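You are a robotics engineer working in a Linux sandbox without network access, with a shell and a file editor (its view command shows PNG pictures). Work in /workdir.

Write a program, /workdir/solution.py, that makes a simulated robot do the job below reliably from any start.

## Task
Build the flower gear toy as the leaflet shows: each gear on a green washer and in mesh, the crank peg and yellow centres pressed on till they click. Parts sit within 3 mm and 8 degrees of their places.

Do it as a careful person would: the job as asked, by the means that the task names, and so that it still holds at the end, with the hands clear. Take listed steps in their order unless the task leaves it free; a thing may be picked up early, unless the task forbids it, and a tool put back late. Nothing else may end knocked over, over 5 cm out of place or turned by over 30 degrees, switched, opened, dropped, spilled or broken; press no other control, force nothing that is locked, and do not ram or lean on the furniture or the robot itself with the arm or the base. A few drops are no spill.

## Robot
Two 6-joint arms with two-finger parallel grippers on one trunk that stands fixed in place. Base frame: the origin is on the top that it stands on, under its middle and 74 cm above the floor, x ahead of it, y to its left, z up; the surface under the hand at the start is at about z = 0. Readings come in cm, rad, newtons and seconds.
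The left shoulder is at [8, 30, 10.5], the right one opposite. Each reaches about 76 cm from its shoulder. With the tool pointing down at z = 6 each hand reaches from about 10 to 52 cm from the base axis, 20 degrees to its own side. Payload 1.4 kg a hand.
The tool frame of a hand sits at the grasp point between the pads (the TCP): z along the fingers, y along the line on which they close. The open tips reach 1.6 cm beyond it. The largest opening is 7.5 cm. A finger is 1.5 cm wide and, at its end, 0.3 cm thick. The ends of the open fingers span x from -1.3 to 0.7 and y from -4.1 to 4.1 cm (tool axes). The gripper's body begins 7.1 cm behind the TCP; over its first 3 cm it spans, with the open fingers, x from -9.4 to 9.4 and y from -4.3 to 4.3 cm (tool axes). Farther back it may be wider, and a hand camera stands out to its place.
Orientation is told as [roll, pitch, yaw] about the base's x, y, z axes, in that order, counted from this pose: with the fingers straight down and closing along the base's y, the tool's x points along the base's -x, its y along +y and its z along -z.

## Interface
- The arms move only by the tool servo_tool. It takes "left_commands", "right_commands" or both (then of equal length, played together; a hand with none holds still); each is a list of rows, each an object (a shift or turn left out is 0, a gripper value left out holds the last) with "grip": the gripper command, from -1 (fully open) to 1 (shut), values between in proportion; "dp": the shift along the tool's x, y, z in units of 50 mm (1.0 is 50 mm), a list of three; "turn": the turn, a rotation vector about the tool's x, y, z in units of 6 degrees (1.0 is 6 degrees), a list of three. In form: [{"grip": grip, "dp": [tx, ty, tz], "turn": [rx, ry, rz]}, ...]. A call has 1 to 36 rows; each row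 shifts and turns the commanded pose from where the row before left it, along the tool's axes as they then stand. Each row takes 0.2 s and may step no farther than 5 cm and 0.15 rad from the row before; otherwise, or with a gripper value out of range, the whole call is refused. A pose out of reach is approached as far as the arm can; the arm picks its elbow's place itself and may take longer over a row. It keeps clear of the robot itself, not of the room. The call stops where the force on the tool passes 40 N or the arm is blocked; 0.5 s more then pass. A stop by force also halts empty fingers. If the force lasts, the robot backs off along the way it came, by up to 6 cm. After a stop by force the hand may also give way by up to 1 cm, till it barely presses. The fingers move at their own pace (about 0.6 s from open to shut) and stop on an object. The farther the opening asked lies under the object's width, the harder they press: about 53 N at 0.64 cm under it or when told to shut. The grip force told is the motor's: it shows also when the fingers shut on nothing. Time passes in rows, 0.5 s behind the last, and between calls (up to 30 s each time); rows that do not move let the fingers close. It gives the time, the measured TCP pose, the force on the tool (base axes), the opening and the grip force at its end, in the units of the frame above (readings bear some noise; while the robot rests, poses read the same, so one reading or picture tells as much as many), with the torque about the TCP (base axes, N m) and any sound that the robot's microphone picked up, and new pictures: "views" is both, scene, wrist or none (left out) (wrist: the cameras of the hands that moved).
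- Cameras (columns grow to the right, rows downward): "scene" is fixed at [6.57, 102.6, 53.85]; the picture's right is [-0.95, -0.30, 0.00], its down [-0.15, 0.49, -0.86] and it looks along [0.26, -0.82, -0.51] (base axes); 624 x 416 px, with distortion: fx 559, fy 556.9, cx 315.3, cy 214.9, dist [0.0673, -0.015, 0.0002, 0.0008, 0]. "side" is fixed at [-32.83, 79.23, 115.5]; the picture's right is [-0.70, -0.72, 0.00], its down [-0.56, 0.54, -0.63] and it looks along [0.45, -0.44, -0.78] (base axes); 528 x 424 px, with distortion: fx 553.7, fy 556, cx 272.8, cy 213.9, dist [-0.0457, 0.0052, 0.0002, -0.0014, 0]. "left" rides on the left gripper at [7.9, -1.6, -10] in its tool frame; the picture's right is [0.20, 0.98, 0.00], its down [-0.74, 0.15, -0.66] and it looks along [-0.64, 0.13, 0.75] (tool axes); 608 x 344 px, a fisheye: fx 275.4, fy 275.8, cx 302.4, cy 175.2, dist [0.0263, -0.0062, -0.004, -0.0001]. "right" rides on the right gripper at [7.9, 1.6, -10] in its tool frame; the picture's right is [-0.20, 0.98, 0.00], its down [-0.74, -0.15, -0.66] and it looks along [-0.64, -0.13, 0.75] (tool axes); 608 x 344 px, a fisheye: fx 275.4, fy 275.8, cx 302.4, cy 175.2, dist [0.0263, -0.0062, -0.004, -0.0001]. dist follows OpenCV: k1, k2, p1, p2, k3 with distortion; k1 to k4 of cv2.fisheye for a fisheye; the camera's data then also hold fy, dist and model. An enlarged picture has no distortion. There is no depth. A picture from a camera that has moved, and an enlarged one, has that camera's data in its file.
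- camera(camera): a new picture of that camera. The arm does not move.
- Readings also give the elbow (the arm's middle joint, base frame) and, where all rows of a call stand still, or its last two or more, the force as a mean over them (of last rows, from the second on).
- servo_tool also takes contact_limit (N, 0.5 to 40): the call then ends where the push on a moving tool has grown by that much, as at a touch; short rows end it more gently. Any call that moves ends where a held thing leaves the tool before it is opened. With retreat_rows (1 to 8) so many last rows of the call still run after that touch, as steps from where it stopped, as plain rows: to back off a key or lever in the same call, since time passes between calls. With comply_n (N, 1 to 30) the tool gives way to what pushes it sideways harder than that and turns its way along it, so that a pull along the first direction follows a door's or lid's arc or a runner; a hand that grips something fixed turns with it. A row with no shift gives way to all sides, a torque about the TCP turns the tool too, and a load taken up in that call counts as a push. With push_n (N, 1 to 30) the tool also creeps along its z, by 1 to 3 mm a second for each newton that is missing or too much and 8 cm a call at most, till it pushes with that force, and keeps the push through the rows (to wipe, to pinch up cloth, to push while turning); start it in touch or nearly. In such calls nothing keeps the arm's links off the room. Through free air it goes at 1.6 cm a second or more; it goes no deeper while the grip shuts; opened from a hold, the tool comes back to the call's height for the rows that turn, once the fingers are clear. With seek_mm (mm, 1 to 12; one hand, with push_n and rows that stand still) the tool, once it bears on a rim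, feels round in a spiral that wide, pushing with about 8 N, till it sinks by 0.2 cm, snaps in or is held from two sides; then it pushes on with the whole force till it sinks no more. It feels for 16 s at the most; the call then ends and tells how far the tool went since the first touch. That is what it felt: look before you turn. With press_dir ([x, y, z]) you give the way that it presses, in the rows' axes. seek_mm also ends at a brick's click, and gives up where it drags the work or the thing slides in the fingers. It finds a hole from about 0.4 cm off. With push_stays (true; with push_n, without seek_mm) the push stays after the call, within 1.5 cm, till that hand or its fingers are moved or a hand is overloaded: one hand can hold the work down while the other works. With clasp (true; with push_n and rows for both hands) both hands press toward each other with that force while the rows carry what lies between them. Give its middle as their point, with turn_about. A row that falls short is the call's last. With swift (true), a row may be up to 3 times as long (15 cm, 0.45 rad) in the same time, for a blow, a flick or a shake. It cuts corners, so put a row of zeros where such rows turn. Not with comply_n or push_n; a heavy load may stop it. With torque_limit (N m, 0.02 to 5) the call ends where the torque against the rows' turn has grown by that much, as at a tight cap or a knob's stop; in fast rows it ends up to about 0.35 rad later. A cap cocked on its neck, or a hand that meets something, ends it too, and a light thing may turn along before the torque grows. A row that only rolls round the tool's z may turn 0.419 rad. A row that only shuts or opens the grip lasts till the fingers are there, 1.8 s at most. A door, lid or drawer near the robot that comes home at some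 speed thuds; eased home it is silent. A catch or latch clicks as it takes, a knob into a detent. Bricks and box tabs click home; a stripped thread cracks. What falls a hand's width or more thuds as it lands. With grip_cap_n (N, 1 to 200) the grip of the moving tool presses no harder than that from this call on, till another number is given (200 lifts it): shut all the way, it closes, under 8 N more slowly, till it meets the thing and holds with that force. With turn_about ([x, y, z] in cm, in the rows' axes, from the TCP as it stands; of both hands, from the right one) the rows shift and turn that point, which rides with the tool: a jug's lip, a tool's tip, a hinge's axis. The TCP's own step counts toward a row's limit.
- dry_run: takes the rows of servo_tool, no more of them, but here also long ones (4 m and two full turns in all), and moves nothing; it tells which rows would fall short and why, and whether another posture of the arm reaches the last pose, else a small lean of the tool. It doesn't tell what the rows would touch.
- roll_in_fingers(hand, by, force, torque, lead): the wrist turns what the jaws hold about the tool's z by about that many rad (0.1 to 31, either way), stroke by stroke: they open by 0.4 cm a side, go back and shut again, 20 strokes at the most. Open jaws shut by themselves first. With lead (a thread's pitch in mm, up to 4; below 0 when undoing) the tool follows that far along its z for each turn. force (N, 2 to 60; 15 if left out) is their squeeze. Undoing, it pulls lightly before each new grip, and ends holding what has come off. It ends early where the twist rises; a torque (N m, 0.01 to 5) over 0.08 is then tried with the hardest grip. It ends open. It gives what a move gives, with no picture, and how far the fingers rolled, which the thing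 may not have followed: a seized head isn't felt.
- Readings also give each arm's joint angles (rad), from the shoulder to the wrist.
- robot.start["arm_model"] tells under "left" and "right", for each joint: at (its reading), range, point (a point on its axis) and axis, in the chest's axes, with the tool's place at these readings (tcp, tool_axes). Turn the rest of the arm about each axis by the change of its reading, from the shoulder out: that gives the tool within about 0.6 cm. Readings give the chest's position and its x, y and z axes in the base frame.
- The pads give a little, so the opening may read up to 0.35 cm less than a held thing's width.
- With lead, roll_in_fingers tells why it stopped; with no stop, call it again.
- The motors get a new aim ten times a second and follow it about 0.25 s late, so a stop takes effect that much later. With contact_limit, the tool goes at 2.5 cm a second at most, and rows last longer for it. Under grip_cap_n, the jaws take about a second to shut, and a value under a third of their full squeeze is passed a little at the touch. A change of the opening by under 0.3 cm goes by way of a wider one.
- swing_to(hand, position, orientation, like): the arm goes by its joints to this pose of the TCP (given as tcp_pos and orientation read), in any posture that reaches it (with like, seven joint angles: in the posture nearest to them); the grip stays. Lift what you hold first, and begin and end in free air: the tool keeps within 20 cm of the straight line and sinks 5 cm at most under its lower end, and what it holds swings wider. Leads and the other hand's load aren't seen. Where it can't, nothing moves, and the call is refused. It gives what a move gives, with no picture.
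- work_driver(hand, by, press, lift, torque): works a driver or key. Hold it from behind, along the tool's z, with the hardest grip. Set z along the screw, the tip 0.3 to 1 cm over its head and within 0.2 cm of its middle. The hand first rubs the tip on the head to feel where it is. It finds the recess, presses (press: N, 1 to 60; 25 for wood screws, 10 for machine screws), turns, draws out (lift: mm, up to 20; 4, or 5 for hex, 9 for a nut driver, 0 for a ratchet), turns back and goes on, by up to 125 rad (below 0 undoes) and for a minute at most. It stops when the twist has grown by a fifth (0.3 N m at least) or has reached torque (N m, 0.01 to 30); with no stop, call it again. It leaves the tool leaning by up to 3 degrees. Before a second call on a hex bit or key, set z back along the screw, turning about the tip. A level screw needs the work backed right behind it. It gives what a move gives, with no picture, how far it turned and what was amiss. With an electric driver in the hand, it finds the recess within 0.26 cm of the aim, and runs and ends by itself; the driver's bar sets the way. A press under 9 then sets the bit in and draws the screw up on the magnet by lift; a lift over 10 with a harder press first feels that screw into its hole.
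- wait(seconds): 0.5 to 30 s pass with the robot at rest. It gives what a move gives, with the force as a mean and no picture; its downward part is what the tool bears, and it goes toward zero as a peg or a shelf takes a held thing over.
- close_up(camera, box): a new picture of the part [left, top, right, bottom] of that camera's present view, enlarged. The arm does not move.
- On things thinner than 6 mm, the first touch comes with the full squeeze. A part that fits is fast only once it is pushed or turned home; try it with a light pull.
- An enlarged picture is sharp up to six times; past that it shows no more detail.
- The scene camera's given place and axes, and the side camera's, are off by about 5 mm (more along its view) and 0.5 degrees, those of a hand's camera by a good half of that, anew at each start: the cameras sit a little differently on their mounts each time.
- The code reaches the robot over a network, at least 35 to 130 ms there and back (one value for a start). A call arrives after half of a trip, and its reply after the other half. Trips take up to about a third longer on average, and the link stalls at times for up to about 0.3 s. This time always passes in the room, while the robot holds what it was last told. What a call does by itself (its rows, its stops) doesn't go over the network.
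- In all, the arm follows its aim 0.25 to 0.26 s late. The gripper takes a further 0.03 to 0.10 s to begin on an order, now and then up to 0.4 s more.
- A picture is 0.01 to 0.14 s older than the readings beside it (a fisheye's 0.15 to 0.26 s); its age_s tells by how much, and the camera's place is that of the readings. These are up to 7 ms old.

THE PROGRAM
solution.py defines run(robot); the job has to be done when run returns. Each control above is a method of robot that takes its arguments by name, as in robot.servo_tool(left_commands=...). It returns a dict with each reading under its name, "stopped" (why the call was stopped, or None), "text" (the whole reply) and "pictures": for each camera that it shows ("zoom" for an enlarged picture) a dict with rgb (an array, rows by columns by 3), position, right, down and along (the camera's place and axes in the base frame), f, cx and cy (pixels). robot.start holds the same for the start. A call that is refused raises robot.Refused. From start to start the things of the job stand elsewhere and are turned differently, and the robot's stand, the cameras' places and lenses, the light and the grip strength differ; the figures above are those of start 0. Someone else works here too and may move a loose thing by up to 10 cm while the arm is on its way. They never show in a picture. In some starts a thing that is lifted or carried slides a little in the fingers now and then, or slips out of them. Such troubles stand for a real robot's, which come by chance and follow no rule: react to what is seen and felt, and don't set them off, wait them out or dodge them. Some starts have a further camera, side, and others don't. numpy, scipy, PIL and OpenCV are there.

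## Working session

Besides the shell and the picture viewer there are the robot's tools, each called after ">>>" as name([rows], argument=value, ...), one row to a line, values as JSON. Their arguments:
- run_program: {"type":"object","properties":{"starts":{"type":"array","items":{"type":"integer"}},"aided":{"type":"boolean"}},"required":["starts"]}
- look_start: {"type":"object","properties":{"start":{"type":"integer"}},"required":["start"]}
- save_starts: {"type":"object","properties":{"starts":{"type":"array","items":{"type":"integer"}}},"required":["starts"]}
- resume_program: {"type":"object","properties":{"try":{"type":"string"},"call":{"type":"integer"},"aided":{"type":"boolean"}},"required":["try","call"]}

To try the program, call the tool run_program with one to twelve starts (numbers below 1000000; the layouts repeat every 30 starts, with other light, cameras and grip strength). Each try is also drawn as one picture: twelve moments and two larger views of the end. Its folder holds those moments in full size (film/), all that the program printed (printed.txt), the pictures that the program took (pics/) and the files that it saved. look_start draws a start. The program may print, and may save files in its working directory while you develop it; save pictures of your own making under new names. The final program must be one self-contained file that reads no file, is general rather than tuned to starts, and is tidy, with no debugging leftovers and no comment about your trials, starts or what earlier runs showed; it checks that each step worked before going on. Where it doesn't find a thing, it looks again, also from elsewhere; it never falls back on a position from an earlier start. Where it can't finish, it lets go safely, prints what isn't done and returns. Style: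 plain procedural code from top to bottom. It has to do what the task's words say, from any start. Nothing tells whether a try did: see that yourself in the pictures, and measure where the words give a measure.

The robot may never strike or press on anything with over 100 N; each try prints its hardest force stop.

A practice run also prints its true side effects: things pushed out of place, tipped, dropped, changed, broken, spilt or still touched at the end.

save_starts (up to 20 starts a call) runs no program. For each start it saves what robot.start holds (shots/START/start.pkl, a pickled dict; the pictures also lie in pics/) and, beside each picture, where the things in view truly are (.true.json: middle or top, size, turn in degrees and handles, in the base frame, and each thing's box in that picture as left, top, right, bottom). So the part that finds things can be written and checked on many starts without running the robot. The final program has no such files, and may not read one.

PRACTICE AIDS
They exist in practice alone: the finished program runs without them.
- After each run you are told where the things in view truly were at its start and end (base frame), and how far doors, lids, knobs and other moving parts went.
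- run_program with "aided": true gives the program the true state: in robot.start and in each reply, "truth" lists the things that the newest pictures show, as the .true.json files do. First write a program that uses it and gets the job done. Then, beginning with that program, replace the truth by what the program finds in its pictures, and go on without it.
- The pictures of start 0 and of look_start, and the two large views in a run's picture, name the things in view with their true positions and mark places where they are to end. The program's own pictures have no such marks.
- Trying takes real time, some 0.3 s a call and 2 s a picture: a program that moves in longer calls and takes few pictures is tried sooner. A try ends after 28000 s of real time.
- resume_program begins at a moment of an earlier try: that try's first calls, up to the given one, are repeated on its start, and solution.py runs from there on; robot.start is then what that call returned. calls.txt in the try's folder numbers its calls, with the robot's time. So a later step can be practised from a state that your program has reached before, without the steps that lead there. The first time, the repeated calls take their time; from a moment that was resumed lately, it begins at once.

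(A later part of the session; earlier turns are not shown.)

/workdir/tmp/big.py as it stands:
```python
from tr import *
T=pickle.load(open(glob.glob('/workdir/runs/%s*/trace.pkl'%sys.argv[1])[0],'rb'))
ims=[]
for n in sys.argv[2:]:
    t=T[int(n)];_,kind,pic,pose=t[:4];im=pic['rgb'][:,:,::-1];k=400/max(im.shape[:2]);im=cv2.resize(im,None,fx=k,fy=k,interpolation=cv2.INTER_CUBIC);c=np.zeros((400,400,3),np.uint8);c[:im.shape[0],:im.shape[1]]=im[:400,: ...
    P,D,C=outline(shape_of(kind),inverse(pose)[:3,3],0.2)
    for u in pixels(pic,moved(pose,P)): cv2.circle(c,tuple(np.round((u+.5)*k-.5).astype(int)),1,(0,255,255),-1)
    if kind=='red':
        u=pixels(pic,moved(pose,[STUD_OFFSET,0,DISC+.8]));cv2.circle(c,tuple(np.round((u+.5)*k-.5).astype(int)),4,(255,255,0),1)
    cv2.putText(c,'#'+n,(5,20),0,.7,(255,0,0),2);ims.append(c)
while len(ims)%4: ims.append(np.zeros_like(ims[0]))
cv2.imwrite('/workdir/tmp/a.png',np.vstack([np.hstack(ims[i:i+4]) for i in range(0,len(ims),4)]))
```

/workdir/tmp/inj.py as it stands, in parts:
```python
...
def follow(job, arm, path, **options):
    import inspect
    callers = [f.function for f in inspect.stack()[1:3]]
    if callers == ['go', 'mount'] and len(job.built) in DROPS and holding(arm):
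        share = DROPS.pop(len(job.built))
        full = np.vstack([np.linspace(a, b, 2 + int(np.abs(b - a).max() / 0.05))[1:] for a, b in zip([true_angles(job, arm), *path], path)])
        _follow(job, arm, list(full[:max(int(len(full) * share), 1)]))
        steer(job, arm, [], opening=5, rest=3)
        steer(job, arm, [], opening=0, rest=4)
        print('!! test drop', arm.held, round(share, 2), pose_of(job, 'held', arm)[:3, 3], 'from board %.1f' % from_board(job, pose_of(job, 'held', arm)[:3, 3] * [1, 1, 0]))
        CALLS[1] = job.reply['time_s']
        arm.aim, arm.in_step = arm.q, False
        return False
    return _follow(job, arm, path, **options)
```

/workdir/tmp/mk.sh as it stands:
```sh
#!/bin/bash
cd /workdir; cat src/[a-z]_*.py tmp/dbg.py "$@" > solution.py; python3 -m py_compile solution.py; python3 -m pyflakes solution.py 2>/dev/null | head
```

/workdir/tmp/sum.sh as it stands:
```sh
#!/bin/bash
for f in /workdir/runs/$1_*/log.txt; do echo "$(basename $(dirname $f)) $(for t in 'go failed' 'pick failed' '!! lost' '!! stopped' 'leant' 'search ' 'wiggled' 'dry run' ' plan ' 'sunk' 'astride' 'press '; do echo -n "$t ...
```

>>> run_program(starts=[0,2,5,10,13,20], aided=true)

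```text
start 0: the program ran to its end; ended at 755 s after 436 calls; force stops 0; side effects: none; picture: runs/031_start0/film.png
truly, at the start (base frame, cm): gear board middle [41.1, 24.2, 2.9], turned -93.0 degrees; leaf washer middle [21.0, 26.6, 0.5], turned -40.0 degrees; petal gear middle [43.6, 58.9, 1.0], turned 12.0 degrees; leaf washer middle [30.8, -11.2, 0.5], turned -160.0 degrees; petal gear middle [28.5, 54.0, 1.0], turned -111.0 degrees; leaf washer middle [43.2, 6.3, 0.5], turned 22.0 degrees; petal gear middle [45.4, 44.4, 1.0], turned -40.0 degrees; leaf washer middle [32.6, -4.6, 0.5], turned 109.0 degrees; petal gear middle [29.3, 38.6, 1.0], turned 167.0 degrees; leaf washer middle [40.5, -6.5, 0.5], turned 49.0 degrees; petal gear middle [15.0, 43.2, 1.0], turned 122.0 degrees; flower centre middle [24.8, 8.7, 0.6], turned -1.0 degrees; flower centre middle [27.3, -1.5, 0.6], turned -115.0 degrees; flower centre middle [18.8, -15.5, 0.6], turned 110.0 degrees; flower centre middle [19.1, 35.1, 0.6], turned -133.0 degrees; flower centre middle [29.2, 17.4, 0.6], turned -2.0 degrees
truly, at the end (base frame, cm): gear board middle [41.2, 24.2, 2.9], turned -93.0 degrees; leaf washer middle [41.2, 32.3, 2.7], turned 21.0 degrees; petal gear middle [41.0, 32.3, 4.1], turned -23.0 degrees; leaf washer middle [40.3, 16.2, 2.8], turned -111.0 degrees; petal gear middle [43.5, 27.8, 4.2], turned -146.0 degrees; leaf washer middle [43.6, 27.9, 2.8], turned 86.0 degrees; petal gear middle [40.6, 24.4, 4.2], turned -134.0 degrees; leaf washer middle [40.5, 24.3, 2.8], turned 173.0 degrees; petal gear middle [43.1, 20.5, 4.2], turned 153.0 degrees; leaf washer middle [43.1, 20.6, 2.8], turned 76.0 degrees; petal gear middle [40.3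, 16.3, 4.2], turned 9.0 degrees; flower centre middle [40.5, 24.3, 5.8], turned 39.0 degrees; flower centre middle [43.0, 20.5, 5.8], turned -80.0 degrees; flower centre middle [40.3, 16.2, 5.8], turned -128.0 degrees; flower centre middle [41.1, 32.2, 5.8], turned 145.0 degrees; flower centre middle [43.5, 27.8, 5.8], turned 3.0 degrees
Done: the toy is built.

start 2: the program ran to its end; ended at 723 s after 404 calls; force stops 0; side effects: none; picture: runs/031_start2/film.png
truly, at the start (base frame, cm): gear board middle [30.9, 11.8, 2.9], turned -90.0 degrees; leaf washer middle [47.6, 18.7, 0.5], turned 15.0 degrees; petal gear middle [38.3, 49.6, 1.0], turned -107.0 degrees; leaf washer middle [32.4, -27.0, 0.5], turned 107.0 degrees; petal gear middle [11.8, 13.5, 1.0], turned 111.0 degrees; leaf washer middle [49.1, -12.7, 0.5], turned -18.0 degrees; petal gear middle [35.7, 32.3, 1.0], turned -46.0 degrees; leaf washer middle [31.2, -6.3, 0.5], turned 125.0 degrees; petal gear middle [15.0, 46.3, 1.0], turned 119.0 degrees; leaf washer middle [48.8, 5.9, 0.5], turned -19.0 degrees; petal gear middle [18.8, 32.7, 1.0], turned -25.0 degrees; flower centre middle [39.7, -9.7, 0.6], turned -39.0 degrees; flower centre middle [57.1, -4.4, 0.6], turned 104.0 degrees; flower centre middle [40.5, 22.9, 0.6], turned 150.0 degrees; flower centre middle [35.8, -14.0, 0.6], turned -150.0 degrees; flower centre middle [25.4, -22.9, 0.6], turned -60.0 degrees
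truly, at the end (base frame, cm): gear board middle [30.9, 11.8, 2.9], turned -90.0 degrees; leaf washer middle [30.4, 19.9, 2.7], turned 65.0 degrees; petal gear middle [30.4, 19.8, 4.1], turned -161.0 degrees; leaf washer middle [30.3, 3.8, 2.8], turned -155.0 degrees; petal gear middle [33.0, 15.5, 4.2], turned 166.0 degrees; leaf washer middle [33.1, 8.3, 2.8], turned 20.0 degrees; petal gear middle [30.3, 11.9, 4.2], turned -93.0 degrees; petal gear middle [33.0, 8.2, 4.2], turned 17.0 degrees; leaf washer middle [33.2, 15.6, 2.8], turned 62.0 degrees; petal gear middle [30.5, 3.8, 4.2], turned -136.0 degrees; flower centre middle [30.3, 11.9, 5.8], turned -137.0 degrees; flower centre middle [33.1, 15.5, 5.8], turned 144.0 degrees; flower centre middle [30.4, 19.8, 5.8], turned 175.0 degrees; flower centre middle [33.0, 8.2, 5.8], turned -121.0 degrees; flower centre middle [30.5, 3.8, 5.8], turned -86.0 degrees; crank peg middle [28.5, 19.2, 5.7], turned 50.0 degrees
Done: the toy is built.

start 5: the program ran to its end; ended at 769 s after 440 calls; force stops 0; side effects: none; picture: runs/031_start5/film.png
truly, at the start (base frame, cm): gear board middle [31.1, -14.7, 2.9], turned -45.0 degrees; leaf washer middle [54.8, -28.2, 0.5], turned 42.0 degrees; petal gear middle [19.4, 7.6, 1.0], turned -147.0 degrees; leaf washer middle [41.4, -33.6, 0.5], turned -178.0 degrees; petal gear middle [16.9, -27.2, 1.0], turned 78.0 degrees; leaf washer middle [62.4, -35.2, 0.5], turned -18.0 degrees; petal gear middle [15.9, 19.0, 1.0], turned -75.0 degrees; leaf washer middle [27.2, -47.7, 0.5], turned -114.0 degrees; petal gear middle [13.4, -7.1, 1.0], turned -115.0 degrees; leaf washer middle [53.0, -52.5, 0.5], turned 157.0 degrees; petal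 gear middle [3.2, -15.3, 1.0], turned 131.0 degrees; flower centre middle [28.5, -29.4, 0.6], turned 145.0 degrees; flower centre middle [37.5, -47.7, 0.6], turned 143.0 degrees; flower centre middle [51.5, -23.2, 0.6], turned -141.0 degrees; flower centre middle [46.8, -46.2, 0.6], turned -143.0 degrees; flower centre middle [38.4, -2.2, 0.6], turned -132.0 degrees
truly, at the end (base frame, cm): gear board middle [31.1, -14.7, 2.9], turned -45.0 degrees; leaf washer middle [25.2, -9.2, 2.7], turned 101.0 degrees; petal gear middle [25.2, -9.3, 4.1], turned -155.0 degrees; leaf washer middle [30.1, -10.6, 2.8], turned -122.0 degrees; petal gear middle [30.1, -10.5, 4.2], turned 136.0 degrees; leaf washer middle [30.7, -14.9, 2.8], turned 44.0 degrees; petal gear middle [30.6, -15.1, 4.2], turned 158.0 degrees; leaf washer middle [35.2, -15.8, 2.8], turned -64.0 degrees; petal gear middle [35.1, -15.7, 4.2], turned -149.0 degrees; leaf washer middle [36.4, -20.7, 2.8], turned 179.0 degrees; petal gear middle [36.4, -20.7, 4.2], turned 80.0 degrees; flower centre middle [30.6, -15.0, 5.8], turned 175.0 degrees; flower centre middle [36.5, -20.7, 5.8], turned -171.0 degrees; flower centre middle [30.1, -10.5, 5.8], turned -63.0 degrees; flower centre middle [35.2, -15.7, 5.8], turned -95.0 degrees; flower centre middle [25.1, -9.3, 5.8], turned -85.0 degrees
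Done: the toy is built.

start 10: the program ran to its end; ended at 811 s after 422 calls; force stops 0; side effects: none; picture: runs/031_start10/film.png
truly, at the start (base frame, cm): gear board middle [22.0, 1.0, 2.9], turned -90.0 degrees; leaf washer middle [13.7, -24.9, 0.5], turned -7.0 degrees; petal gear middle [16.4, 25.0, 1.0], turned 72.0 degrees; leaf washer middle [8.8, 2.9, 0.5], turned -80.0 degrees; petal gear middle [26.7, 35.9, 1.0], turned -14.0 degrees; leaf washer middle [1.7, -17.6, 0.5], turned -155.0 degrees; petal gear middle [7.0, 13.0, 1.0], turned -164.0 degrees; leaf washer middle [9.2, -15.9, 0.5], turned 147.0 degrees; petal gear middle [34.8, 7.6, 1.0], turned 104.0 degrees; leaf washer middle [19.0, -17.9, 0.5], turned 8.0 degrees; petal gear middle [33.6, 19.9, 1.0], turned 14.0 degrees; flower centre middle [16.7, -33.4, 0.6], turned -128.0 degrees; flower centre middle [28.3, -20.9, 0.6], turned 16.0 degrees; flower centre middle [33.8, -33.7, 0.6], turned -87.0 degrees; flower centre middle [38.9, -24.7, 0.6], turned 116.0 degrees; flower centre middle [10.4, -9.0, 0.6], turned 55.0 degrees
truly, at the end (base frame, cm): gear board middle [22.0, 1.0, 2.9], turned -90.0 degrees; leaf washer middle [24.2, -2.6, 2.8], turned -2.0 degrees; petal gear middle [21.5, 9.0, 4.1], turned 88.0 degrees; leaf washer middle [21.6, 8.9, 2.7], turned -71.0 degrees; petal gear middle [24.2, 4.7, 4.2], turned -75.0 degrees; leaf washer middle [21.6, -6.9, 2.8], turned 39.0 degrees; petal gear middle [21.4, 1.1, 4.2], turned 171.0 degrees; leaf washer middle [24.1, 4.8, 2.8], turned 153.0 degrees; petal gear middle [24.1, -2.6, 4.2], turned 91.0 degrees; leaf washer middle [21.4, 1.2, 2.8], turned 45.0 degrees; petal gear middle [21.6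, -7.0, 4.2], turned -95.0 degrees; flower centre middle [24.1, -2.6, 5.8], turned -13.0 degrees; flower centre middle [21.4, 1.1, 5.8], turned 84.0 degrees; flower centre middle [21.5, -7.0, 5.8], turned -21.0 degrees; flower centre middle [24.2, 4.7, 5.8], turned -147.0 degrees; flower centre middle [21.5, 9.0, 5.8], turned 25.0 degrees
Done: the toy is built.

start 13: the program ran to its end; ended at 774 s after 445 calls; force stops 0; side effects: none; picture: runs/031_start13/film.png
truly, at the start (base frame, cm): gear board middle [23.1, 1.7, 2.9], turned -170.0 degrees; leaf washer middle [40.1, -36.7, 0.5], turned -139.0 degrees; petal gear middle [35.8, 44.5, 1.0], turned 19.0 degrees; leaf washer middle [34.6, -18.2, 0.5], turned 45.0 degrees; petal gear middle [30.5, 28.4, 1.0], turned 72.0 degrees; leaf washer middle [17.1, -28.3, 0.5], turned 87.0 degrees; petal gear middle [50.8, 32.9, 1.0], turned 107.0 degrees; leaf washer middle [44.5, 1.7, 0.5], turned -37.0 degrees; petal gear middle [42.6, 12.5, 1.0], turned 6.0 degrees; leaf washer middle [10.3, -11.5, 0.5], turned -32.0 degrees; petal gear middle [14.5, 18.8, 1.0], turned 109.0 degrees; flower centre middle [38.2, -31.2, 0.6], turned 70.0 degrees; flower centre middle [38.9, -12.8, 0.6], turned -117.0 degrees; flower centre middle [40.2, -17.7, 0.6], turned -82.0 degrees; flower centre middle [32.7, 14.5, 0.6], turned -47.0 degrees; flower centre middle [30.3, -31.7, 0.6], turned -103.0 degrees
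truly, at the end (base frame, cm): gear board middle [23.1, 1.7, 2.9], turned -170.0 degrees; leaf washer middle [19.9, -1.1, 2.8], turned -82.0 degrees; petal gear middle [30.9, 3.6, 4.1], turned -68.0 degrees; leaf washer middle [15.1, 0.9, 2.8], turned 92.0 degrees; petal gear middle [27.2, 0.2, 4.2], turned 4.0 degrees; leaf washer middle [27.1, 0.2, 2.8], turned 151.0 degrees; petal gear middle [23.1, 2.3, 4.2], turned 37.0 degrees; leaf washer middle [31.0, 3.6, 2.7], turned 5.0 degrees; petal gear middle [19.9, -1.0, 4.2], turned -12.0 degrees; leaf washer middle [23.2, 2.3, 2.8], turned -27.0 degrees; petal gear middle [15.1, 0.7, 4.2], turned 48.0 degrees; flower centre middle [27.1, 0.2, 5.8], turned 114.0 degrees; flower centre middle [23.1, 2.3, 5.8], turned -82.0 degrees; flower centre middle [15.1, 0.8, 5.8], turned -32.0 degrees; flower centre middle [30.9, 3.6, 5.8], turned -88.0 degrees; flower centre middle [19.9, -1.0, 5.8], turned -39.0 degrees
Done: the toy is built.

start 20: the program ran to its end; ended at 625 s after 358 calls; force stops 0; side effects: none; picture: runs/031_start20/film.png
truly, at the start (base frame, cm): gear board middle [27.8, -10.0, 2.9], turned -89.0 degrees; leaf washer middle [39.3, -46.5, 0.5], turned -150.0 degrees; petal gear middle [42.2, 21.6, 1.0], turned 47.0 degrees; leaf washer middle [12.8, -18.1, 0.5], turned -42.0 degrees; petal gear middle [4.3, 14.1, 1.0], turned -160.0 degrees; leaf washer middle [31.1, -50.4, 0.5], turned -59.0 degrees; petal gear middle [28.1, 23.4, 1.0], turned 83.0 degrees; leaf washer middle [14.1, -11.7, 0.5], turned -66.0 degrees; petal gear middle [29.4, 11.3, 1.0], turned 80.0 degrees; leaf washer middle [20.6, -37.8, 0.5], turned -62.0 degrees; petal gear middle [14.4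, 7.5, 1.0], turned 116.0 degrees; flower centre middle [39.4, -23.4, 0.6], turned -108.0 degrees; flower centre middle [38.7, -32.1, 0.6], turned 120.0 degrees; flower centre middle [33.9, -40.5, 0.6], turned -133.0 degrees; flower centre middle [31.6, -36.0, 0.6], turned -164.0 degrees; flower centre middle [42.4, -9.5, 0.6], turned 138.0 degrees
truly, at the end (base frame, cm): gear board middle [27.8, -10.0, 2.9], turned -89.0 degrees; leaf washer middle [29.9, -13.6, 2.8], turned -131.0 degrees; petal gear middle [27.3, -1.9, 4.1], turned -78.0 degrees; leaf washer middle [30.1, -6.2, 2.8], turned 12.0 degrees; petal gear middle [30.0, -6.2, 4.2], turned 87.0 degrees; leaf washer middle [27.6, -18.0, 2.8], turned 11.0 degrees; petal gear middle [27.3, -9.9, 4.2], turned 44.0 degrees; leaf washer middle [27.3, -2.1, 2.7], turned -39.0 degrees; petal gear middle [30.0, -13.6, 4.2], turned 72.0 degrees; leaf washer middle [27.3, -9.8, 2.8], turned 61.0 degrees; petal gear middle [27.5, -18.0, 4.2], turned 69.0 degrees; flower centre middle [30.0, -6.2, 5.8], turned -122.0 degrees; flower centre middle [27.2, -9.9, 5.8], turned 165.0 degrees; flower centre middle [27.5, -18.0, 5.8], turned -83.0 degrees; flower centre middle [30.0, -13.6, 5.8], turned -122.0 degrees; flower centre middle [27.3, -2.0, 5.8], turned -169.0 degrees
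Done: the toy is built.
```

```bash
cd /workdir && grep -h 'stud \[' runs/031_*/log.txt | awk 'NR%2==0' | cut -c1-90; tmp/sum.sh 031; sed -i "s/\['go', 'mount'\]/['go', 'approach']/" tmp/inj.py && tmp/mk.sh tmp/inj.py && grep -h drops runs/031_start0/log.txt
```

```text
  #86 stud [7.59 1.51 1.37 1.   0.91 0.86 1.   0.54 0.87 1.05 0.85 1.26] yaw - true 0
  #89 stud [5.54 0.91 0.99 0.91 0.74 0.7  1.01 0.7  1.02 1.06 1.08 1.45] yaw - true 0
  #83 stud [6.98 1.46 1.08 1.42 1.34 0.94 1.06 0.85 0.65 0.71 0.59 0.93] yaw - true 0
  #85 stud [8.09 1.02 1.09 0.98 1.05 1.26 1.39 0.78 0.89 0.86 0.55 0.62] yaw - true 0
  #78 stud [6.57 1.11 1.08 1.22 1.06 0.92 1.09 0.85 0.94 0.88 0.64 0.74] yaw - true 0
  #91 stud [7.86 0.72 0.94 0.92 0.84 1.07 1.5  1.06 1.3  1.15 0.79 0.85] yaw - true 0
031_start0 go failed:0 pick failed:0 !! lost:0 !! stopped:0 leant:0 search :0 wiggled:1 dry run:0  plan :38 sunk:18 astride:27 press :1  Done: the toy is built.
031_start10 go failed:31 pick failed:0 !! lost:0 !! stopped:0 leant:0 search :0 wiggled:2 dry run:0  plan :36 sunk:16 astride:20 press :3  Done: the toy is built.
031_start13 go failed:0 pick failed:1 !! lost:0 !! stopped:0 leant:0 search :0 wiggled:3 dry run:0  plan :37 sunk:21 astride:17 press :1  Done: the toy is built.
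031_start2 go failed:1 pick failed:0 !! lost:0 !! stopped:0 leant:0 search :2 wiggled:0 dry run:0  plan :34 sunk:20 astride:18 press :1  Done: the toy is built.
031_start20 go failed:0 pick failed:0 !! lost:0 !! stopped:0 leant:0 search :0 wiggled:1 dry run:0  plan :32 sunk:16 astride:16 press :1  Done: the toy is built.
031_start5 go failed:1 pick failed:0 !! lost:0 !! stopped:0 leant:0 search :0 wiggled:1 dry run:0  plan :38 sunk:18 astride:21 press :1  Done: the toy is built.
   drops {4: 0.13687617154257523, 3: 0.1148748719756762, 7: 0.8319432152802452, 12: 0.9214800195499495} /workdir/runs/031_start0
```

>>> run_program(starts=[0,2,5,10,13,20], aided=true)

```text
start 0: the program ran to its end; ended at 740 s after 379 calls; force stops 0; side effects: none; picture: runs/032_start0/film.png
truly, at the start (base frame, cm): gear board middle [41.1, 24.2, 2.9], turned -93.0 degrees; leaf washer middle [21.0, 26.6, 0.5], turned -40.0 degrees; petal gear middle [43.6, 58.9, 1.0], turned 12.0 degrees; leaf washer middle [30.8, -11.2, 0.5], turned -160.0 degrees; petal gear middle [28.5, 54.0, 1.0], turned -111.0 degrees; leaf washer middle [43.2, 6.3, 0.5], turned 22.0 degrees; petal gear middle [45.4, 44.4, 1.0], turned -40.0 degrees; leaf washer middle [32.6, -4.6, 0.5], turned 109.0 degrees; petal gear middle [29.3, 38.6, 1.0], turned 167.0 degrees; leaf washer middle [40.5, -6.5, 0.5], turned 49.0 degrees; petal gear middle [15.0, 43.2, 1.0], turned 122.0 degrees; flower centre middle [24.8, 8.7, 0.6], turned -1.0 degrees; flower centre middle [27.3, -1.5, 0.6], turned -115.0 degrees; flower centre middle [18.8, -15.5, 0.6], turned 110.0 degrees; flower centre middle [19.1, 35.1, 0.6], turned -133.0 degrees; flower centre middle [29.2, 17.4, 0.6], turned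 -2.0 degrees
truly, at the end (base frame, cm): gear board middle [41.1, 24.2, 2.9], turned -93.0 degrees; leaf washer middle [41.1, 32.1, 2.8], turned -51.0 degrees; petal gear middle [41.5, 40.6, 1.0], turned -11.0 degrees; leaf washer middle [40.2, 16.1, 2.8], turned -111.0 degrees; petal gear middle [28.5, 54.0, 1.0], turned -111.0 degrees; leaf washer middle [43.6, 27.9, 2.8], turned 51.0 degrees; petal gear middle [40.5, 24.3, 4.2], turned -125.0 degrees; leaf washer middle [40.4, 24.4, 2.8], turned 172.0 degrees; petal gear middle [29.3, 38.6, 1.0], turned 167.0 degrees; leaf washer middle [43.1, 20.6, 2.8], turned 75.0 degrees; petal gear middle [40.3, 16.3, 4.2], turned 17.0 degrees; flower centre middle [24.8, 8.7, 0.6], turned -1.0 degrees; flower centre middle [27.3, -1.5, 0.6], turned -115.0 degrees; flower centre middle [18.8, -15.5, 0.6], turned 110.0 degrees; flower centre middle [19.1, 35.1, 0.6], turned -133.0 degrees; flower centre middle [29.2, 17.4, 0.6], turned -2.0 degrees
!! test drop green 0.11 [40.24 -6.64  4.37] from board 17.8
!! lost green 216.1 None 0.01
!! test drop green 0.14 [29.87 -9.9   6.22] from board 21.8
!! lost green 277.3 None 0.0
!! test drop red 0.83 [42.72 36.39  7.61] from board 0.0
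!! lost red 406.3 None 0.03
!! cut off

start 2: the program ran to its end; ended at 695 s after 371 calls; force stops 0; side effects: none; picture: runs/032_start2/film.png
truly, at the start (base frame, cm): gear board middle [30.9, 11.8, 2.9], turned -90.0 degrees; leaf washer middle [47.6, 18.7, 0.5], turned 15.0 degrees; petal gear middle [38.3, 49.6, 1.0], turned -107.0 degrees; leaf washer middle [32.4, -27.0, 0.5], turned 107.0 degrees; petal gear middle [11.8, 13.5, 1.0], turned 111.0 degrees; leaf washer middle [49.1, -12.7, 0.5], turned -18.0 degrees; petal gear middle [35.7, 32.3, 1.0], turned -46.0 degrees; leaf washer middle [31.2, -6.3, 0.5], turned 125.0 degrees; petal gear middle [15.0, 46.3, 1.0], turned 119.0 degrees; leaf washer middle [48.8, 5.9, 0.5], turned -19.0 degrees; petal gear middle [18.8, 32.7, 1.0], turned -25.0 degrees; flower centre middle [39.7, -9.7, 0.6], turned -39.0 degrees; flower centre middle [57.1, -4.4, 0.6], turned 104.0 degrees; flower centre middle [40.5, 22.9, 0.6], turned 150.0 degrees; flower centre middle [35.8, -14.0, 0.6], turned -150.0 degrees; flower centre middle [25.4, -22.9, 0.6], turned -60.0 degrees
truly, at the end (base frame, cm): gear board middle [30.9, 11.8, 2.9], turned -90.0 degrees; leaf washer middle [30.4, 19.9, 2.8], turned 67.0 degrees; petal gear middle [38.3, 49.6, 1.0], turned -107.0 degrees; leaf washer middle [30.3, 3.8, 2.8], turned 178.0 degrees; petal gear middle [11.8, 13.5, 1.0], turned 111.0 degrees; leaf washer middle [33.1, 8.3, 2.8], turned 20.0 degrees; petal gear middle [35.7, 32.3, 1.0], turned -46.0 degrees; leaf washer middle [30.2, 12.0, 2.8], turned 122.0 degrees; petal gear middle [15.0, 46.3, 1.0], turned 119.0 degrees; leaf washer middle [33.1, 15.6, 2.8], turned 62.0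 degrees; petal gear middle [33.2, 21.8, 3.8], turned -101.0 degrees; flower centre middle [39.7, -9.7, 0.6], turned -39.0 degrees; flower centre middle [57.1, -4.4, 0.6], turned 104.0 degrees; flower centre middle [40.5, 22.9, 0.6], turned 150.0 degrees; flower centre middle [35.8, -14.0, 0.6], turned -150.0 degrees; flower centre middle [25.4, -22.9, 0.6], turned -60.0 degrees
!! test drop green 0.18 [30.38 -4.73  7.25] from board 3.4
!! lost green 158.8 None 0.0
!! test drop green 0.83 [31.39 -1.19  7.62] from board 0.0
!! lost green 280.7 None 0.01
!! test drop purple 0.64 [31.33 20.87 10.05] from board 0.0
!! lost purple 364.5 None 0.0
!! cut off

start 5: the program ran to its end; ended at 877 s after 500 calls; force stops 0; side effects: none; picture: runs/032_start5/film.png
truly, at the start (base frame, cm): gear board middle [31.1, -14.7, 2.9], turned -45.0 degrees; leaf washer middle [54.8, -28.2, 0.5], turned 42.0 degrees; petal gear middle [19.4, 7.6, 1.0], turned -147.0 degrees; leaf washer middle [41.4, -33.6, 0.5], turned -178.0 degrees; petal gear middle [16.9, -27.2, 1.0], turned 78.0 degrees; leaf washer middle [62.4, -35.2, 0.5], turned -18.0 degrees; petal gear middle [15.9, 19.0, 1.0], turned -75.0 degrees; leaf washer middle [27.2, -47.7, 0.5], turned -114.0 degrees; petal gear middle [13.4, -7.1, 1.0], turned -115.0 degrees; leaf washer middle [53.0, -52.5, 0.5], turned 157.0 degrees; petal gear middle [3.2, -15.3, 1.0], turned 131.0 degrees; flower centre middle [28.5, -29.4, 0.6], turned 145.0 degrees; flower centre middle [37.5, -47.7, 0.6], turned 143.0 degrees; flower centre middle [51.5, -23.2, 0.6], turned -141.0 degrees; flower centre middle [46.8, -46.2, 0.6], turned -143.0 degrees; flower centre middle [38.4, -2.2, 0.6], turned -132.0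 degrees
truly, at the end (base frame, cm): gear board middle [31.1, -14.7, 2.9], turned -45.0 degrees; leaf washer middle [25.2, -9.2, 2.7], turned 102.0 degrees; petal gear middle [25.2, -9.3, 4.1], turned -160.0 degrees; leaf washer middle [30.0, -10.5, 2.8], turned -122.0 degrees; petal gear middle [30.1, -10.5, 4.2], turned 139.0 degrees; leaf washer middle [30.7, -15.0, 2.8], turned 44.0 degrees; petal gear middle [30.6, -15.0, 4.2], turned 154.0 degrees; leaf washer middle [35.2, -15.8, 2.8], turned -99.0 degrees; petal gear middle [35.1, -15.7, 4.2], turned -144.0 degrees; leaf washer middle [36.4, -20.7, 2.8], turned -144.0 degrees; petal gear middle [36.5, -20.7, 4.2], turned 77.0 degrees; flower centre middle [30.6, -15.0, 5.8], turned 179.0 degrees; flower centre middle [36.5, -20.7, 5.8], turned -171.0 degrees; flower centre middle [30.1, -10.5, 5.8], turned -52.0 degrees; flower centre middle [35.2, -15.8, 5.8], turned -95.0 degrees; flower centre middle [25.1, -9.4, 5.8], turned -86.0 degrees
!! test drop green 0.56 [ 35.32 -33.52   7.32] from board 5.0
!! lost green 255.1 None 0.0
!! test drop green 0.36 [ 53.23 -45.73   8.69] from board 24.6
!! lost green 316.4 None 0.0
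!! test drop purple 0.15 [  2.99 -15.53   6.38] from board 15.2
!! lost purple 384.3 None 0.0
!! test drop yellow 0.45 [ 39.71 -39.57   9.21] from board 11.8
!! lost yellow 835.2 None 0.0
Done: the toy is built.

start 10: the program ran to its end; ended at 918 s after 497 calls; force stops 0; side effects: none; picture: runs/032_start10/film.png
truly, at the start (base frame, cm): gear board middle [22.0, 1.0, 2.9], turned -90.0 degrees; leaf washer middle [13.7, -24.9, 0.5], turned -7.0 degrees; petal gear middle [16.4, 25.0, 1.0], turned 72.0 degrees; leaf washer middle [8.8, 2.9, 0.5], turned -80.0 degrees; petal gear middle [26.7, 35.9, 1.0], turned -14.0 degrees; leaf washer middle [1.7, -17.6, 0.5], turned -155.0 degrees; petal gear middle [7.0, 13.0, 1.0], turned -164.0 degrees; leaf washer middle [9.2, -15.9, 0.5], turned 147.0 degrees; petal gear middle [34.8, 7.6, 1.0], turned 104.0 degrees; leaf washer middle [19.0, -17.9, 0.5], turned 8.0 degrees; petal gear middle [33.6, 19.9, 1.0], turned 14.0 degrees; flower centre middle [16.7, -33.4, 0.6], turned -128.0 degrees; flower centre middle [28.3, -20.9, 0.6], turned 16.0 degrees; flower centre middle [33.8, -33.7, 0.6], turned -87.0 degrees; flower centre middle [38.9, -24.7, 0.6], turned 116.0 degrees; flower centre middle [10.4, -9.0, 0.6], turned 55.0 degrees
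truly, at the end (base frame, cm): gear board middle [22.0, 1.0, 2.9], turned -90.0 degrees; leaf washer middle [21.7, -7.0, 2.8], turned -35.0 degrees; petal gear middle [21.5, 9.0, 4.1], turned 102.0 degrees; leaf washer middle [21.6, 8.9, 2.7], turned -70.0 degrees; petal gear middle [24.2, 4.7, 4.2], turned -94.0 degrees; leaf washer middle [21.3, 1.2, 2.8], turned 115.0 degrees; petal gear middle [21.4, 1.1, 4.2], turned -137.0 degrees; leaf washer middle [24.1, 4.8, 2.8], turned 152.0 degrees; petal gear middle [24.1, -2.6, 4.2], turned 118.0 degrees; leaf washer middle [24.1, -2.4, 2.8], turned 69.0 degrees; petal gear middle [21.6, -7.0, 4.2], turned -82.0 degrees; flower centre middle [24.1, -2.6, 5.8], turned -11.0 degrees; flower centre middle [24.2, 4.7, 5.8], turned 65.0 degrees; flower centre middle [21.5, -7.0, 5.8], turned -22.0 degrees; flower centre middle [21.4, 1.1, 5.8], turned -148.0 degrees; flower centre middle [21.5, 9.0, 5.8], turned 43.0 degrees
!! test drop green 0.85 [23.7  -6.04  7.89] from board 0.0
!! lost green 277.3 None 0.01
!! test drop green 0.23 [ 35.8  -31.01   9.84] from board 20.4
!! lost green 390.7 None 0.0
!! test drop pink 0.56 [12.14  7.21  8.26] from board 3.3
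!! lost pink 498.1 None 0.02
!! test drop yellow 0.22 [ 28.28 -20.94   8.04] from board 9.0
!! lost yellow 771.4 None 0.01
Done: the toy is built.

start 13: the program ran to its end; ended at 886 s after 463 calls; force stops 0; side effects: gt crank is still touched; picture: runs/032_start13/film.png
truly, at the start (base frame, cm): gear board middle [23.1, 1.7, 2.9], turned -170.0 degrees; leaf washer middle [40.1, -36.7, 0.5], turned -139.0 degrees; petal gear middle [35.8, 44.5, 1.0], turned 19.0 degrees; leaf washer middle [34.6, -18.2, 0.5], turned 45.0 degrees; petal gear middle [30.5, 28.4, 1.0], turned 72.0 degrees; leaf washer middle [17.1, -28.3, 0.5], turned 87.0 degrees; petal gear middle [50.8, 32.9, 1.0], turned 107.0 degrees; leaf washer middle [44.5, 1.7, 0.5], turned -37.0 degrees; petal gear middle [42.6, 12.5, 1.0], turned 6.0 degrees; leaf washer middle [10.3, -11.5, 0.5], turned -32.0 degrees; petal gear middle [14.5, 18.8, 1.0], turned 109.0 degrees; flower centre middle [38.2, -31.2, 0.6], turned 70.0 degrees; flower centre middle [38.9, -12.8, 0.6], turned -117.0 degrees; flower centre middle [40.2, -17.7, 0.6], turned -82.0 degrees; flower centre middle [32.7, 14.5, 0.6], turned -47.0 degrees; flower centre middle [30.3, -31.7, 0.6], turned -103.0 degrees
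truly, at the end (base frame, cm): gear board middle [25.9, -4.6, 2.9], turned -171.0 degrees; leaf washer middle [22.5, -7.3, 2.8], turned -117.0 degrees; petal gear middle [33.7, -2.9, 4.2], turned -129.0 degrees; leaf washer middle [17.9, -5.2, 2.8], turned 82.0 degrees; petal gear middle [29.9, -6.2, 4.2], turned 50.0 degrees; leaf washer middle [29.8, -6.1, 2.8], turned 142.0 degrees; petal gear middle [25.9, -4.0, 4.2], turned 36.0 degrees; leaf washer middle [33.8, -2.9, 2.8], turned -32.0 degrees; petal gear middle [22.6, -7.2, 4.2], turned -57.0 degrees; leaf washer middle [25.8, -4.0, 2.8], turned -144.0 degrees; petal gear middle [17.9, -5.4, 4.2], turned 48.0 degrees; flower centre middle [38.2, -31.2, 0.6], turned 70.0 degrees; flower centre middle [38.9, -12.8, 0.6], turned -117.0 degrees; flower centre middle [40.2, -17.7, 0.6], turned -82.0 degrees; flower centre middle [32.7, 14.5, 0.6], turned -47.0 degrees; flower centre middle [30.3, -31.7, 0.6], turned -103.0 degrees
!! test drop green 0.34 [ 39.42 -28.13   7.35] from board 18.9
!! lost green 252.7 None 0.01
!! test drop blue 0.17 [30.57 28.78  7.33] from board 25.6
!! lost blue 501.9 None 0.0
!! cut off

start 20: the program ran to its end; ended at 693 s after 355 calls; force stops 0; side effects: none; picture: runs/032_start20/film.png
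truly, at the start (base frame, cm): gear board middle [27.8, -10.0, 2.9], turned -89.0 degrees; leaf washer middle [39.3, -46.5, 0.5], turned -150.0 degrees; petal gear middle [42.2, 21.6, 1.0], turned 47.0 degrees; leaf washer middle [12.8, -18.1, 0.5], turned -42.0 degrees; petal gear middle [4.3, 14.1, 1.0], turned -160.0 degrees; leaf washer middle [31.1, -50.4, 0.5], turned -59.0 degrees; petal gear middle [28.1, 23.4, 1.0], turned 83.0 degrees; leaf washer middle [14.1, -11.7, 0.5], turned -66.0 degrees; petal gear middle [29.4, 11.3, 1.0], turned 80.0 degrees; leaf washer middle [20.6, -37.8, 0.5], turned -62.0 degrees; petal gear middle [14.4, 7.5, 1.0], turned 116.0 degrees; flower centre middle [39.4, -23.4, 0.6], turned -108.0 degrees; flower centre middle [38.7, -32.1, 0.6], turned 120.0 degrees; flower centre middle [33.9, -40.5, 0.6], turned -133.0 degrees; flower centre middle [31.6, -36.0, 0.6], turned -164.0 degrees; flower centre middle [42.4, -9.5, 0.6], turned 138.0 degrees
truly, at the end (base frame, cm): gear board middle [27.8, -10.0, 2.9], turned -89.0 degrees; leaf washer middle [29.9, -13.7, 2.8], turned -132.0 degrees; petal gear middle [42.2, 21.6, 1.0], turned 47.0 degrees; leaf washer middle [30.1, -6.2, 2.8], turned 11.0 degrees; petal gear middle [4.3, 14.1, 1.0], turned -160.0 degrees; leaf washer middle [27.6, -18.0, 2.8], turned 12.0 degrees; petal gear middle [33.0, 12.6, 1.4], turned 69.0 degrees; leaf washer middle [27.4, -2.0, 2.8], turned -39.0 degrees; petal gear middle [29.3, 11.3, 1.0], turned 80.0 degrees; leaf washer middle [27.3, -9.8, 2.8], turned 26.0 degrees; petal gear middle [27.5, -18.0, 4.2], turned 68.0 degrees; flower centre middle [39.4, -23.4, 0.6], turned -108.0 degrees; flower centre middle [38.7, -32.1, 0.6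], turned 120.0 degrees; flower centre middle [33.9, -40.5, 0.6], turned -133.0 degrees; flower centre middle [31.6, -36.0, 0.6], turned -164.0 degrees; flower centre middle [42.4, -9.5, 0.6], turned 138.0 degrees
!! test drop green 0.57 [ 28.18 -27.85   8.21] from board 4.8
!! lost green 165.2 None 0.0
!! test drop green 0.21 [ 32.54 -47.3    7.35] from board 24.4
!! lost green 263.6 None 0.0
!! test drop pink 0.47 [32.79 12.42  9.54] from board 9.4
!! lost pink 360.1 None 0.0
!! cut off
```

```bash
cd /workdir && awk '/== placed blue/{f=1} f' runs/032_start13/log.txt | cut -c1-170 | grep -v 'route\|located' | head -150
```

```text
== placed blue 555s 0.0 turn 1.9 true ([29.9, -6.2, 4.2], 0, 50.0)
   plan teal [ 22.81 -13.89] right 0.6 lean 0 yaw 50 None
      . 560s c302 l lag [ 6  4  8 -2 -5 -8] w 3.01 F [1. 0. 1.]  
      . 565s c304 r lag [ 2 -5  3 -2 -3  2] w 3.27 F [1. 0. 0.]  
   board 0.39 0.38 [-0.25  0.    0.  ]
  #81 sight board len 54.7 share 0.47 noise 0.20 d [-1.58  0.84 -0.05] [0.08 0.2  0.04]
   search teal [ 29.81 -13.89   0.  ]
      . 570s c306 r lag [ -6   7 -11 -10  -4  -7] w 7.46 F [-2. -0. -0.]  
   board 0.52 0.52 [ 0.   -0.25  0.  ]
  #82 sight board len 49.2 share 0.42 noise 0.22 d [-0.28  0.06  0.19] [ 0.01 -0.05  0.16]
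   search teal [22.81 -6.89  0.  ]
      . 573s c308 r lag [ 5 -8  9  5  5  3] w 7.46 F [2. 2. 0.]  
   board 0.58 0.58 [ 0.   -0.25  0.  ]
  #83 sight board len 69.3 share 0.59 noise 0.20 d [-0.11 -1.3   0.16] [-0.14 -0.02  0.08]
   plan teal [ 22.51 -14.07] right 0.2 lean 0 yaw 40 None
      . 576s c310 r lag [-6 11  7  9 -4 12] w 3.20 F [-0.  1.  1.]  
   board 0.43 0.43 [-0.25  0.    0.  ]
  #84 sight board len 55.4 share 0.48 noise 0.20 d [-0.92  1.01 -0.09] [0.13 0.06 0.01]
   search teal [ 29.51 -14.07   0.  ]
      . 580s c312 r lag [ -9 -10 -14  -6  -3  -5] w 7.48 F [ 0.  0. -1.]  
   board 0.53 0.53 [ 0.   -0.25  0.  ]
  #85 sight board len 49.4 share 0.42 noise 0.22 d [ 0.64 -0.21  0.37] [-0.06 -0.17 -0.07]
   plan teal [ 22.72 -14.18] right 0.3 lean 0 yaw 30 None
      . 585s c314 r lag [  4   9 -13  12   6  11] w 3.26 F [-1. -2. -1.]  
   board 0.41 0.41 [0. 0. 0.]
  #86 sight board len 52.0 share 0.45 noise 0.20 d [0.09 0.04 0.05] [ 0.01 -0.01  0.04]
   plan teal [ 22.69 -14.19] right 0.3 lean 0 yaw 30 None
      . 588s c316 r lag [  7  10   8 -11  -1  -2] w 3.26 F [ 0. -0.  1.]  
  #87 sight teal len 4.2 share 0.47 noise 0.24 d [ 0.95  1.93 -1.27] [ 1.44 -0.82 -0.63]
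      . 590s c317 r lag [ 10  20   8 -17   7   2] w 3.23 F [-0. -1.  5.]  
      . 592s c318 r lag [  9  39  32 -59   7   2] w 3.23 F [ 1. -2. 14.]  
   touch 0.67 0.5 0.05
   astride [-0.12 -0.06  0.67]
! pick failed False 3.23
      . 593s c319 r lag [  5  13  10 -15   8   4] w 3.23 F [ 1. -1.  2.]  
      . 594s c320 r lag [  5  13  10 -15   8   4] w 3.24 F [ 1. -1.  4.]  
      . 596s c321 r lag [ -2 -10  -5   4   1   2] w 3.27 F [-0. -1. -2.]  
   search teal [32. 42.  0.]
      . 601s c323 r lag [-4  3 -4  1  3  3] w 3.27 F [-0.  1. -1.]  
      . 603s c325 l lag [  1   8  10 -17  -2   0] w 7.45 F [ 0. -0.  1.]  
   board 0.02 0.0 [-11.75 -12.     0.24]
   search teal [18. 14.  0.]
      . 607s c327 l lag [  2   3  12  -2   2 -11] w 7.45 F [-0.  0.  1.]  
   board 0.54 0.54 [0. 0. 0.]
  #88 sight board len 73.1 share 0.62 noise 0.20 d [ 0.46 -0.02  0.31] [ 0.    0.01 -0.04]
   search teal [ 4. 42.  0.]
      . 615s c329 l lag [-1  2 11  2 -3  3] w 7.45 F [-0. -1.  0.]  
   board 0.0 0.0 [0. 0. 0.]
   search teal [  4. -28.   0.]
      . 619s c331 l lag [ 1 -1 -9  2  0 -7] w 7.45 F [-1.  0. -1.]  
   search teal [  4. -42.   0.]
      . 624s c333 r lag [ 2  8 -2 15 -6 -1] w 7.46 F [ 0. -1.  1.]  
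   board 0.0 0.0 [0. 0. 0.]
   search teal [ 4. 28.  0.]
      . 629s c335 r lag [ 4 -4 -5  3  4  2] w 7.46 F [-1.  0. -2.]  
   search teal [60. 42.  0.]
      . 634s c337 l lag [ -4  -1  15 -14   4   5] w 7.45 F [2. 1. 1.]  
   board 0.0 0.0 [0. 0. 0.]
   search teal [4. 0. 0.]
      . 638s c339 l lag [ 3  7  5 -3 -3 -6] w 7.45 F [ 0. -0.  2.]  
      . 644s c341 r lag [11  2  4 -3 -3 -1] w 7.46 F [ 0. -1. -0.]  
   board 0.35 0.34 [ 0.25 -0.    0.  ]
  #89 sight board len 37.0 share 0.30 noise 0.53 d [ 1.45 -0.55 -0.77] [-0.07 -0.2  -0.06]
   search teal [  4. -14.   0.]
      . 648s c343 r lag [  5   6  11 -22  -7  -9] w 7.46 F [1. 1. 1.]  
   board 0.25 0.24 [0.5 0.  0. ]
  #90 sight board len 51.6 share 0.44 noise 0.20 d [ 0.25 -0.02 -0.66] [-0.15 -0.16 -0.01]
   search teal [46.  0.  0.]
      . 655s c345 r lag [ -2   9 -17  14   4   3] w 7.46 F [-1. -0. -0.]  
   board 0.06 0.03 [-4.25 -1.75 -0.24]
   search teal [ 32. -56.   0.]
      . 661s c347 r lag [  0  -9  12 -11   7   3] w 7.46 F [ 1. -1.  1.]  
   board 0.0 0.0 [0. 0. 0.]
   search teal [ 46. -14.   0.]
      . 666s c349 r lag [-3  1  0  3 -1  3] w 7.46 F [-2. -1. -1.]  
   board 0.09 0.09 [0. 0. 0.]
   search teal [46. 28.  0.]
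      . 670s c351 r lag [ -7 -10  11   1   4   5] w 7.46 F [1. 0. 0.]  
      . 673s c353 l lag [-3 -1 -1 -6  4  4] w 7.45 F [ 0.  0. -0.]  
   board 0.05 0.0 [-11.25  -3.5   -0.24]
   search teal [ 18. -56.   0.]
      . 676s c355 l lag [ 0 -8 18 -4 -4  2] w 7.45 F [-1. -1. -1.]  
      . 680s c357 r lag [-8 -2  7 -5  6  8] w 7.46 F [0. 0. 1.]  
   board 0.0 0.0 [0. 0. 0.]
   search teal [ 18. -14.   0.]
      . 685s c359 r lag [15  2  3  0 -6 -9] w 7.46 F [-0. -1. -1.]  
   board 0.46 0.46 [ 0.   -0.25  0.  ]
  #91 sight board len 49.7 share 0.42 noise 0.20 d [-0.71 -0.56  0.21] [-0.1   0.03 -0.22]
   search teal [18.  0.  0.]
      . 689s c361 r lag [ 2  6 -7 -3  0  3] w 7.46 F [-0. -1. -1.]  
   board 0.51 0.51 [0. 0. 0.]
  #92 sight board len 68.2 share 0.58 noise 0.20 d [ 0.47  0.19 -0.58] [ 0.09 -0.05  0.12]
   plan teal [ 22.59 -14.08] right 0.7 lean 0 yaw 60 None
      . 694s c363 r lag [-7 -8  5  7  0 11] w 3.19 F [-1.  0. -0.]  
   board 0.39 0.38 [-0.25 -0.25  0.  ]
  #93 sight board len 54.4 share 0.47 noise 0.20 d [-0.86 -0.09 -0.01] [-0.15  0.2   0.08]
   search teal [ 29.59 -14.08   0.  ]
      . 698s c365 r lag [ -7  -1  -5 -11  -1  -6] w 7.51 F [-2. -1. -1.]  
   board 0.53 0.53 [ 0.   -0.25  0.  ]
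  #94 sight board len 44.6 share 0.38 noise 0.22 d [ 0.54 -0.24  0.41] [-0.05 -0.12 -0.01]
   plan teal [ 22.61 -14.25] right 0.4 lean 0 yaw 20 None
      . 702s c367 r lag [ 5  1 -6 13  7 11] w 3.21 F [-1. -2. -1.]  
   board 0.39 0.39 [0. 0. 0.]
  #95 sight board len 47.1 share 0.40 noise 0.20 d [0.49 0.02 0.32] [-0.08 -0.05  0.06]
   plan teal [ 22.65 -14.24] right 0.5 lean 0 yaw 70 None
      . 706s c369 r lag [  8 -18  11 -10   3   4] w 3.21 F [1. 1. 1.]  
  #96 sight teal len 3.0 share 0.33 noise 0.20 d [ 1.38  1.82 -1.  ] [ 0.25 -0.15 -0.54]
   plan teal [ 22.65 -14.24] right 0.9 lean 0 yaw 20 None
      . 710s c371 r lag [-3  1 -7 14 -9 -9] w 3.21 F [-2. -1. -1.]  
   board 0.37 0.36 [-0.25  0.25  0.  ]
  #97 sight board len 47.2 share 0.41 noise 0.20 d [-0.2   0.52  0.13] [-0.   -0.01 -0.07]
   plan teal [ 22.7 -14.2] right 0.5 lean 0 yaw 0 None
      . 714s c373 r lag [-8  4  0 -2 -6 -8] w 3.21 F [-0.  1.  1.]  
  #98 sight teal len 5.7 share 0.62 noise 0.20 d [ 0.46  1.48 -2.15] [-0.12 -0.86  0.64]
      . 716s c374 r lag [ 12  21  23 -31  10   1] w 3.16 F [ 1. -3.  8.]  
      . 717s c375 r lag [ 12  36  41 -66  13  -2] w 3.17 F [ 2. -2. 14.]  
   touch 0.83 0.5 0.05
   astride [ 0.02 -0.26  0.83]
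! pick failed False 3.17
      . 719s c376 r lag [  5  13  10 -14  10   5] w 3.18 F [-1. -2.  2.]  
      . 720s c377 r lag [  5  13  10 -14  10   5] w 3.18 F [-1. -2.  4.]  
      . 722s c378 r lag [  4 -20  -5   5   2  -4] w 3.20 F [-1.  0. -2.]  
   plan teal [ 22.7 -14.2] right 0.9 lean 0 yaw -10 None
      . 725s c380 r lag [  0 -20  -8  15   7 -17] w 3.20 F [-1.  0. -2.]  
   board 0.6 0.59 [ 0.   -0.25  0.  ]
  #99 sight board len 68.6 share 0.59 noise 0.20 d [ 0.85 -0.31  0.5 ] [-0.03 -0.11 -0.01]
   plan teal [ 22.66 -14.15] right 0.5 lean 0 yaw -10 None
      . 728s c382 r lag [ 6  5  7 -8  2 -7] w 3.20 F [ 1. -0.  1.]  
  #100 sight teal len 6.4 share 0.71 noise 0.20 d [ 1.29  0.87 -2.92] [-0.3  -0.87  0.96]
      . 730s c383 r lag [ 13  19  21 -27   9   2] w 3.16 F [ 2. -2.  4.]  
      . 732s c384 r lag [ 13  34  44 -69   8   0] w 3.14 F [ 2. -3. 14.]  
   touch 0.87 0.5 0.05
   astride [ 0.1  -0.2   0.87]
! pick failed False 3.14
      . 734s c385 r lag [  5  12  10 -14  10   5] w 3.17 F [-0. -2.  3.]  
      . 734s c386 r lag [  5  12  10 -14  10   5] w 3.17 F [-1. -2.  5.]  
      . 736s c387 r lag [  2 -13 -13   7   1   1] w 3.19 F [-0. -0. -2.]  
   plan teal [ 22.66 -14.15] right 1.0 lean 0 yaw 10 None
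      . 739s c389 r lag [ 12 -13 -11  12   2   1] w 3.19 F [ 1. -0. -1.]  
   board 0.39 0.39 [0. 0. 0.]
  #101 sight board len 45.0 share 0.39 noise 0.20 d [ 0.26 -0.02  0.37] [-0.06 -0.04  0.06]
   plan teal [ 22.66 -14.23] right 0.5 lean 0 yaw 20 None
      . 742s c391 r lag [ 4  5 10 -9  0  8] w 3.19 F [ 0. -0.  1.]  
  #102 sight teal len 4.5 share 0.51 noise 0.20 d [0.5  0.71 0.85] [ 1.5  -1.63  0.36]
      . 744s c392 r lag [ 12  18  17 -26   8   1] w 3.18 F [ 1. -2.  6.]  
      . 746s c393 r lag [ 14  36  43 -69   8  -1] w 3.17 F [ 1. -2. 15.]  
   touch 0.77 0.5 0.05
   astride [-0.05 -0.18  0.77]
! pick failed False 3.17
      . 748s c394 r lag [  7  14  12 -18   8   4] w 3.18 F [-0. -1.  4.]  
```

```bash
cd /workdir && grep -n '== placed\|test drop\|stopped\|  board ' runs/032_start13/log.txt | awk '/placed|drop|stopped/{print; next} {gsub(/[\[\]]/," "); if ($3-$4>0.1) print}' | cut -c1-150; cd tmp; python3 big.py 032_start13 87 96 98 100
```

```text
19:   board 0.56 0.42   0.  -0.5  0.  
25:   board 0.14 0.0   -0.75 -12.    -0.24 
32:   board 0.61 0.0  -1.75  6.5   0.   
91:== placed green 107s -0.09 turn 0.1 true ([33.8, -2.9, 2.8], 0, -32.0)
137:== placed green 150s -0.08 turn -0.2 true ([25.8, -4.0, 2.8], 0, -144.0)
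188:== placed green 189s -0.1 turn -0.6 true ([17.9, -5.2, 2.8], 0, 83.0)
239:== placed green 230s -0.05 turn 0.8 true ([29.8, -6.1, 2.8], 0, 142.0)
263:!! test drop green 0.34 [ 39.42 -28.13   7.35] from board 18.9
313:== placed green 291s -0.19 turn 0.5 true ([22.5, -7.3, 2.8], 0, -117.0)
366:== placed purple 333s -0.04 turn -1.9 true ([17.9, -5.4, 4.2], 0, 48.0)
428:== placed pink 390s -0.0 turn -1.0 true ([25.9, -4.0, 4.2], 0, 36.0)
483:== placed red 435s -0.02 turn -1.0 true ([33.8, -2.9, 4.2], 0, -129.0)
536:== placed orange 480s -0.03 turn -0.1 true ([22.6, -7.2, 4.2], 0, -57.0)
562:!! test drop blue 0.17 [30.57 28.78  7.33] from board 25.6
623:== placed blue 555s 0.0 turn 1.9 true ([29.9, -6.2, 4.2], 0, 50.0)
```

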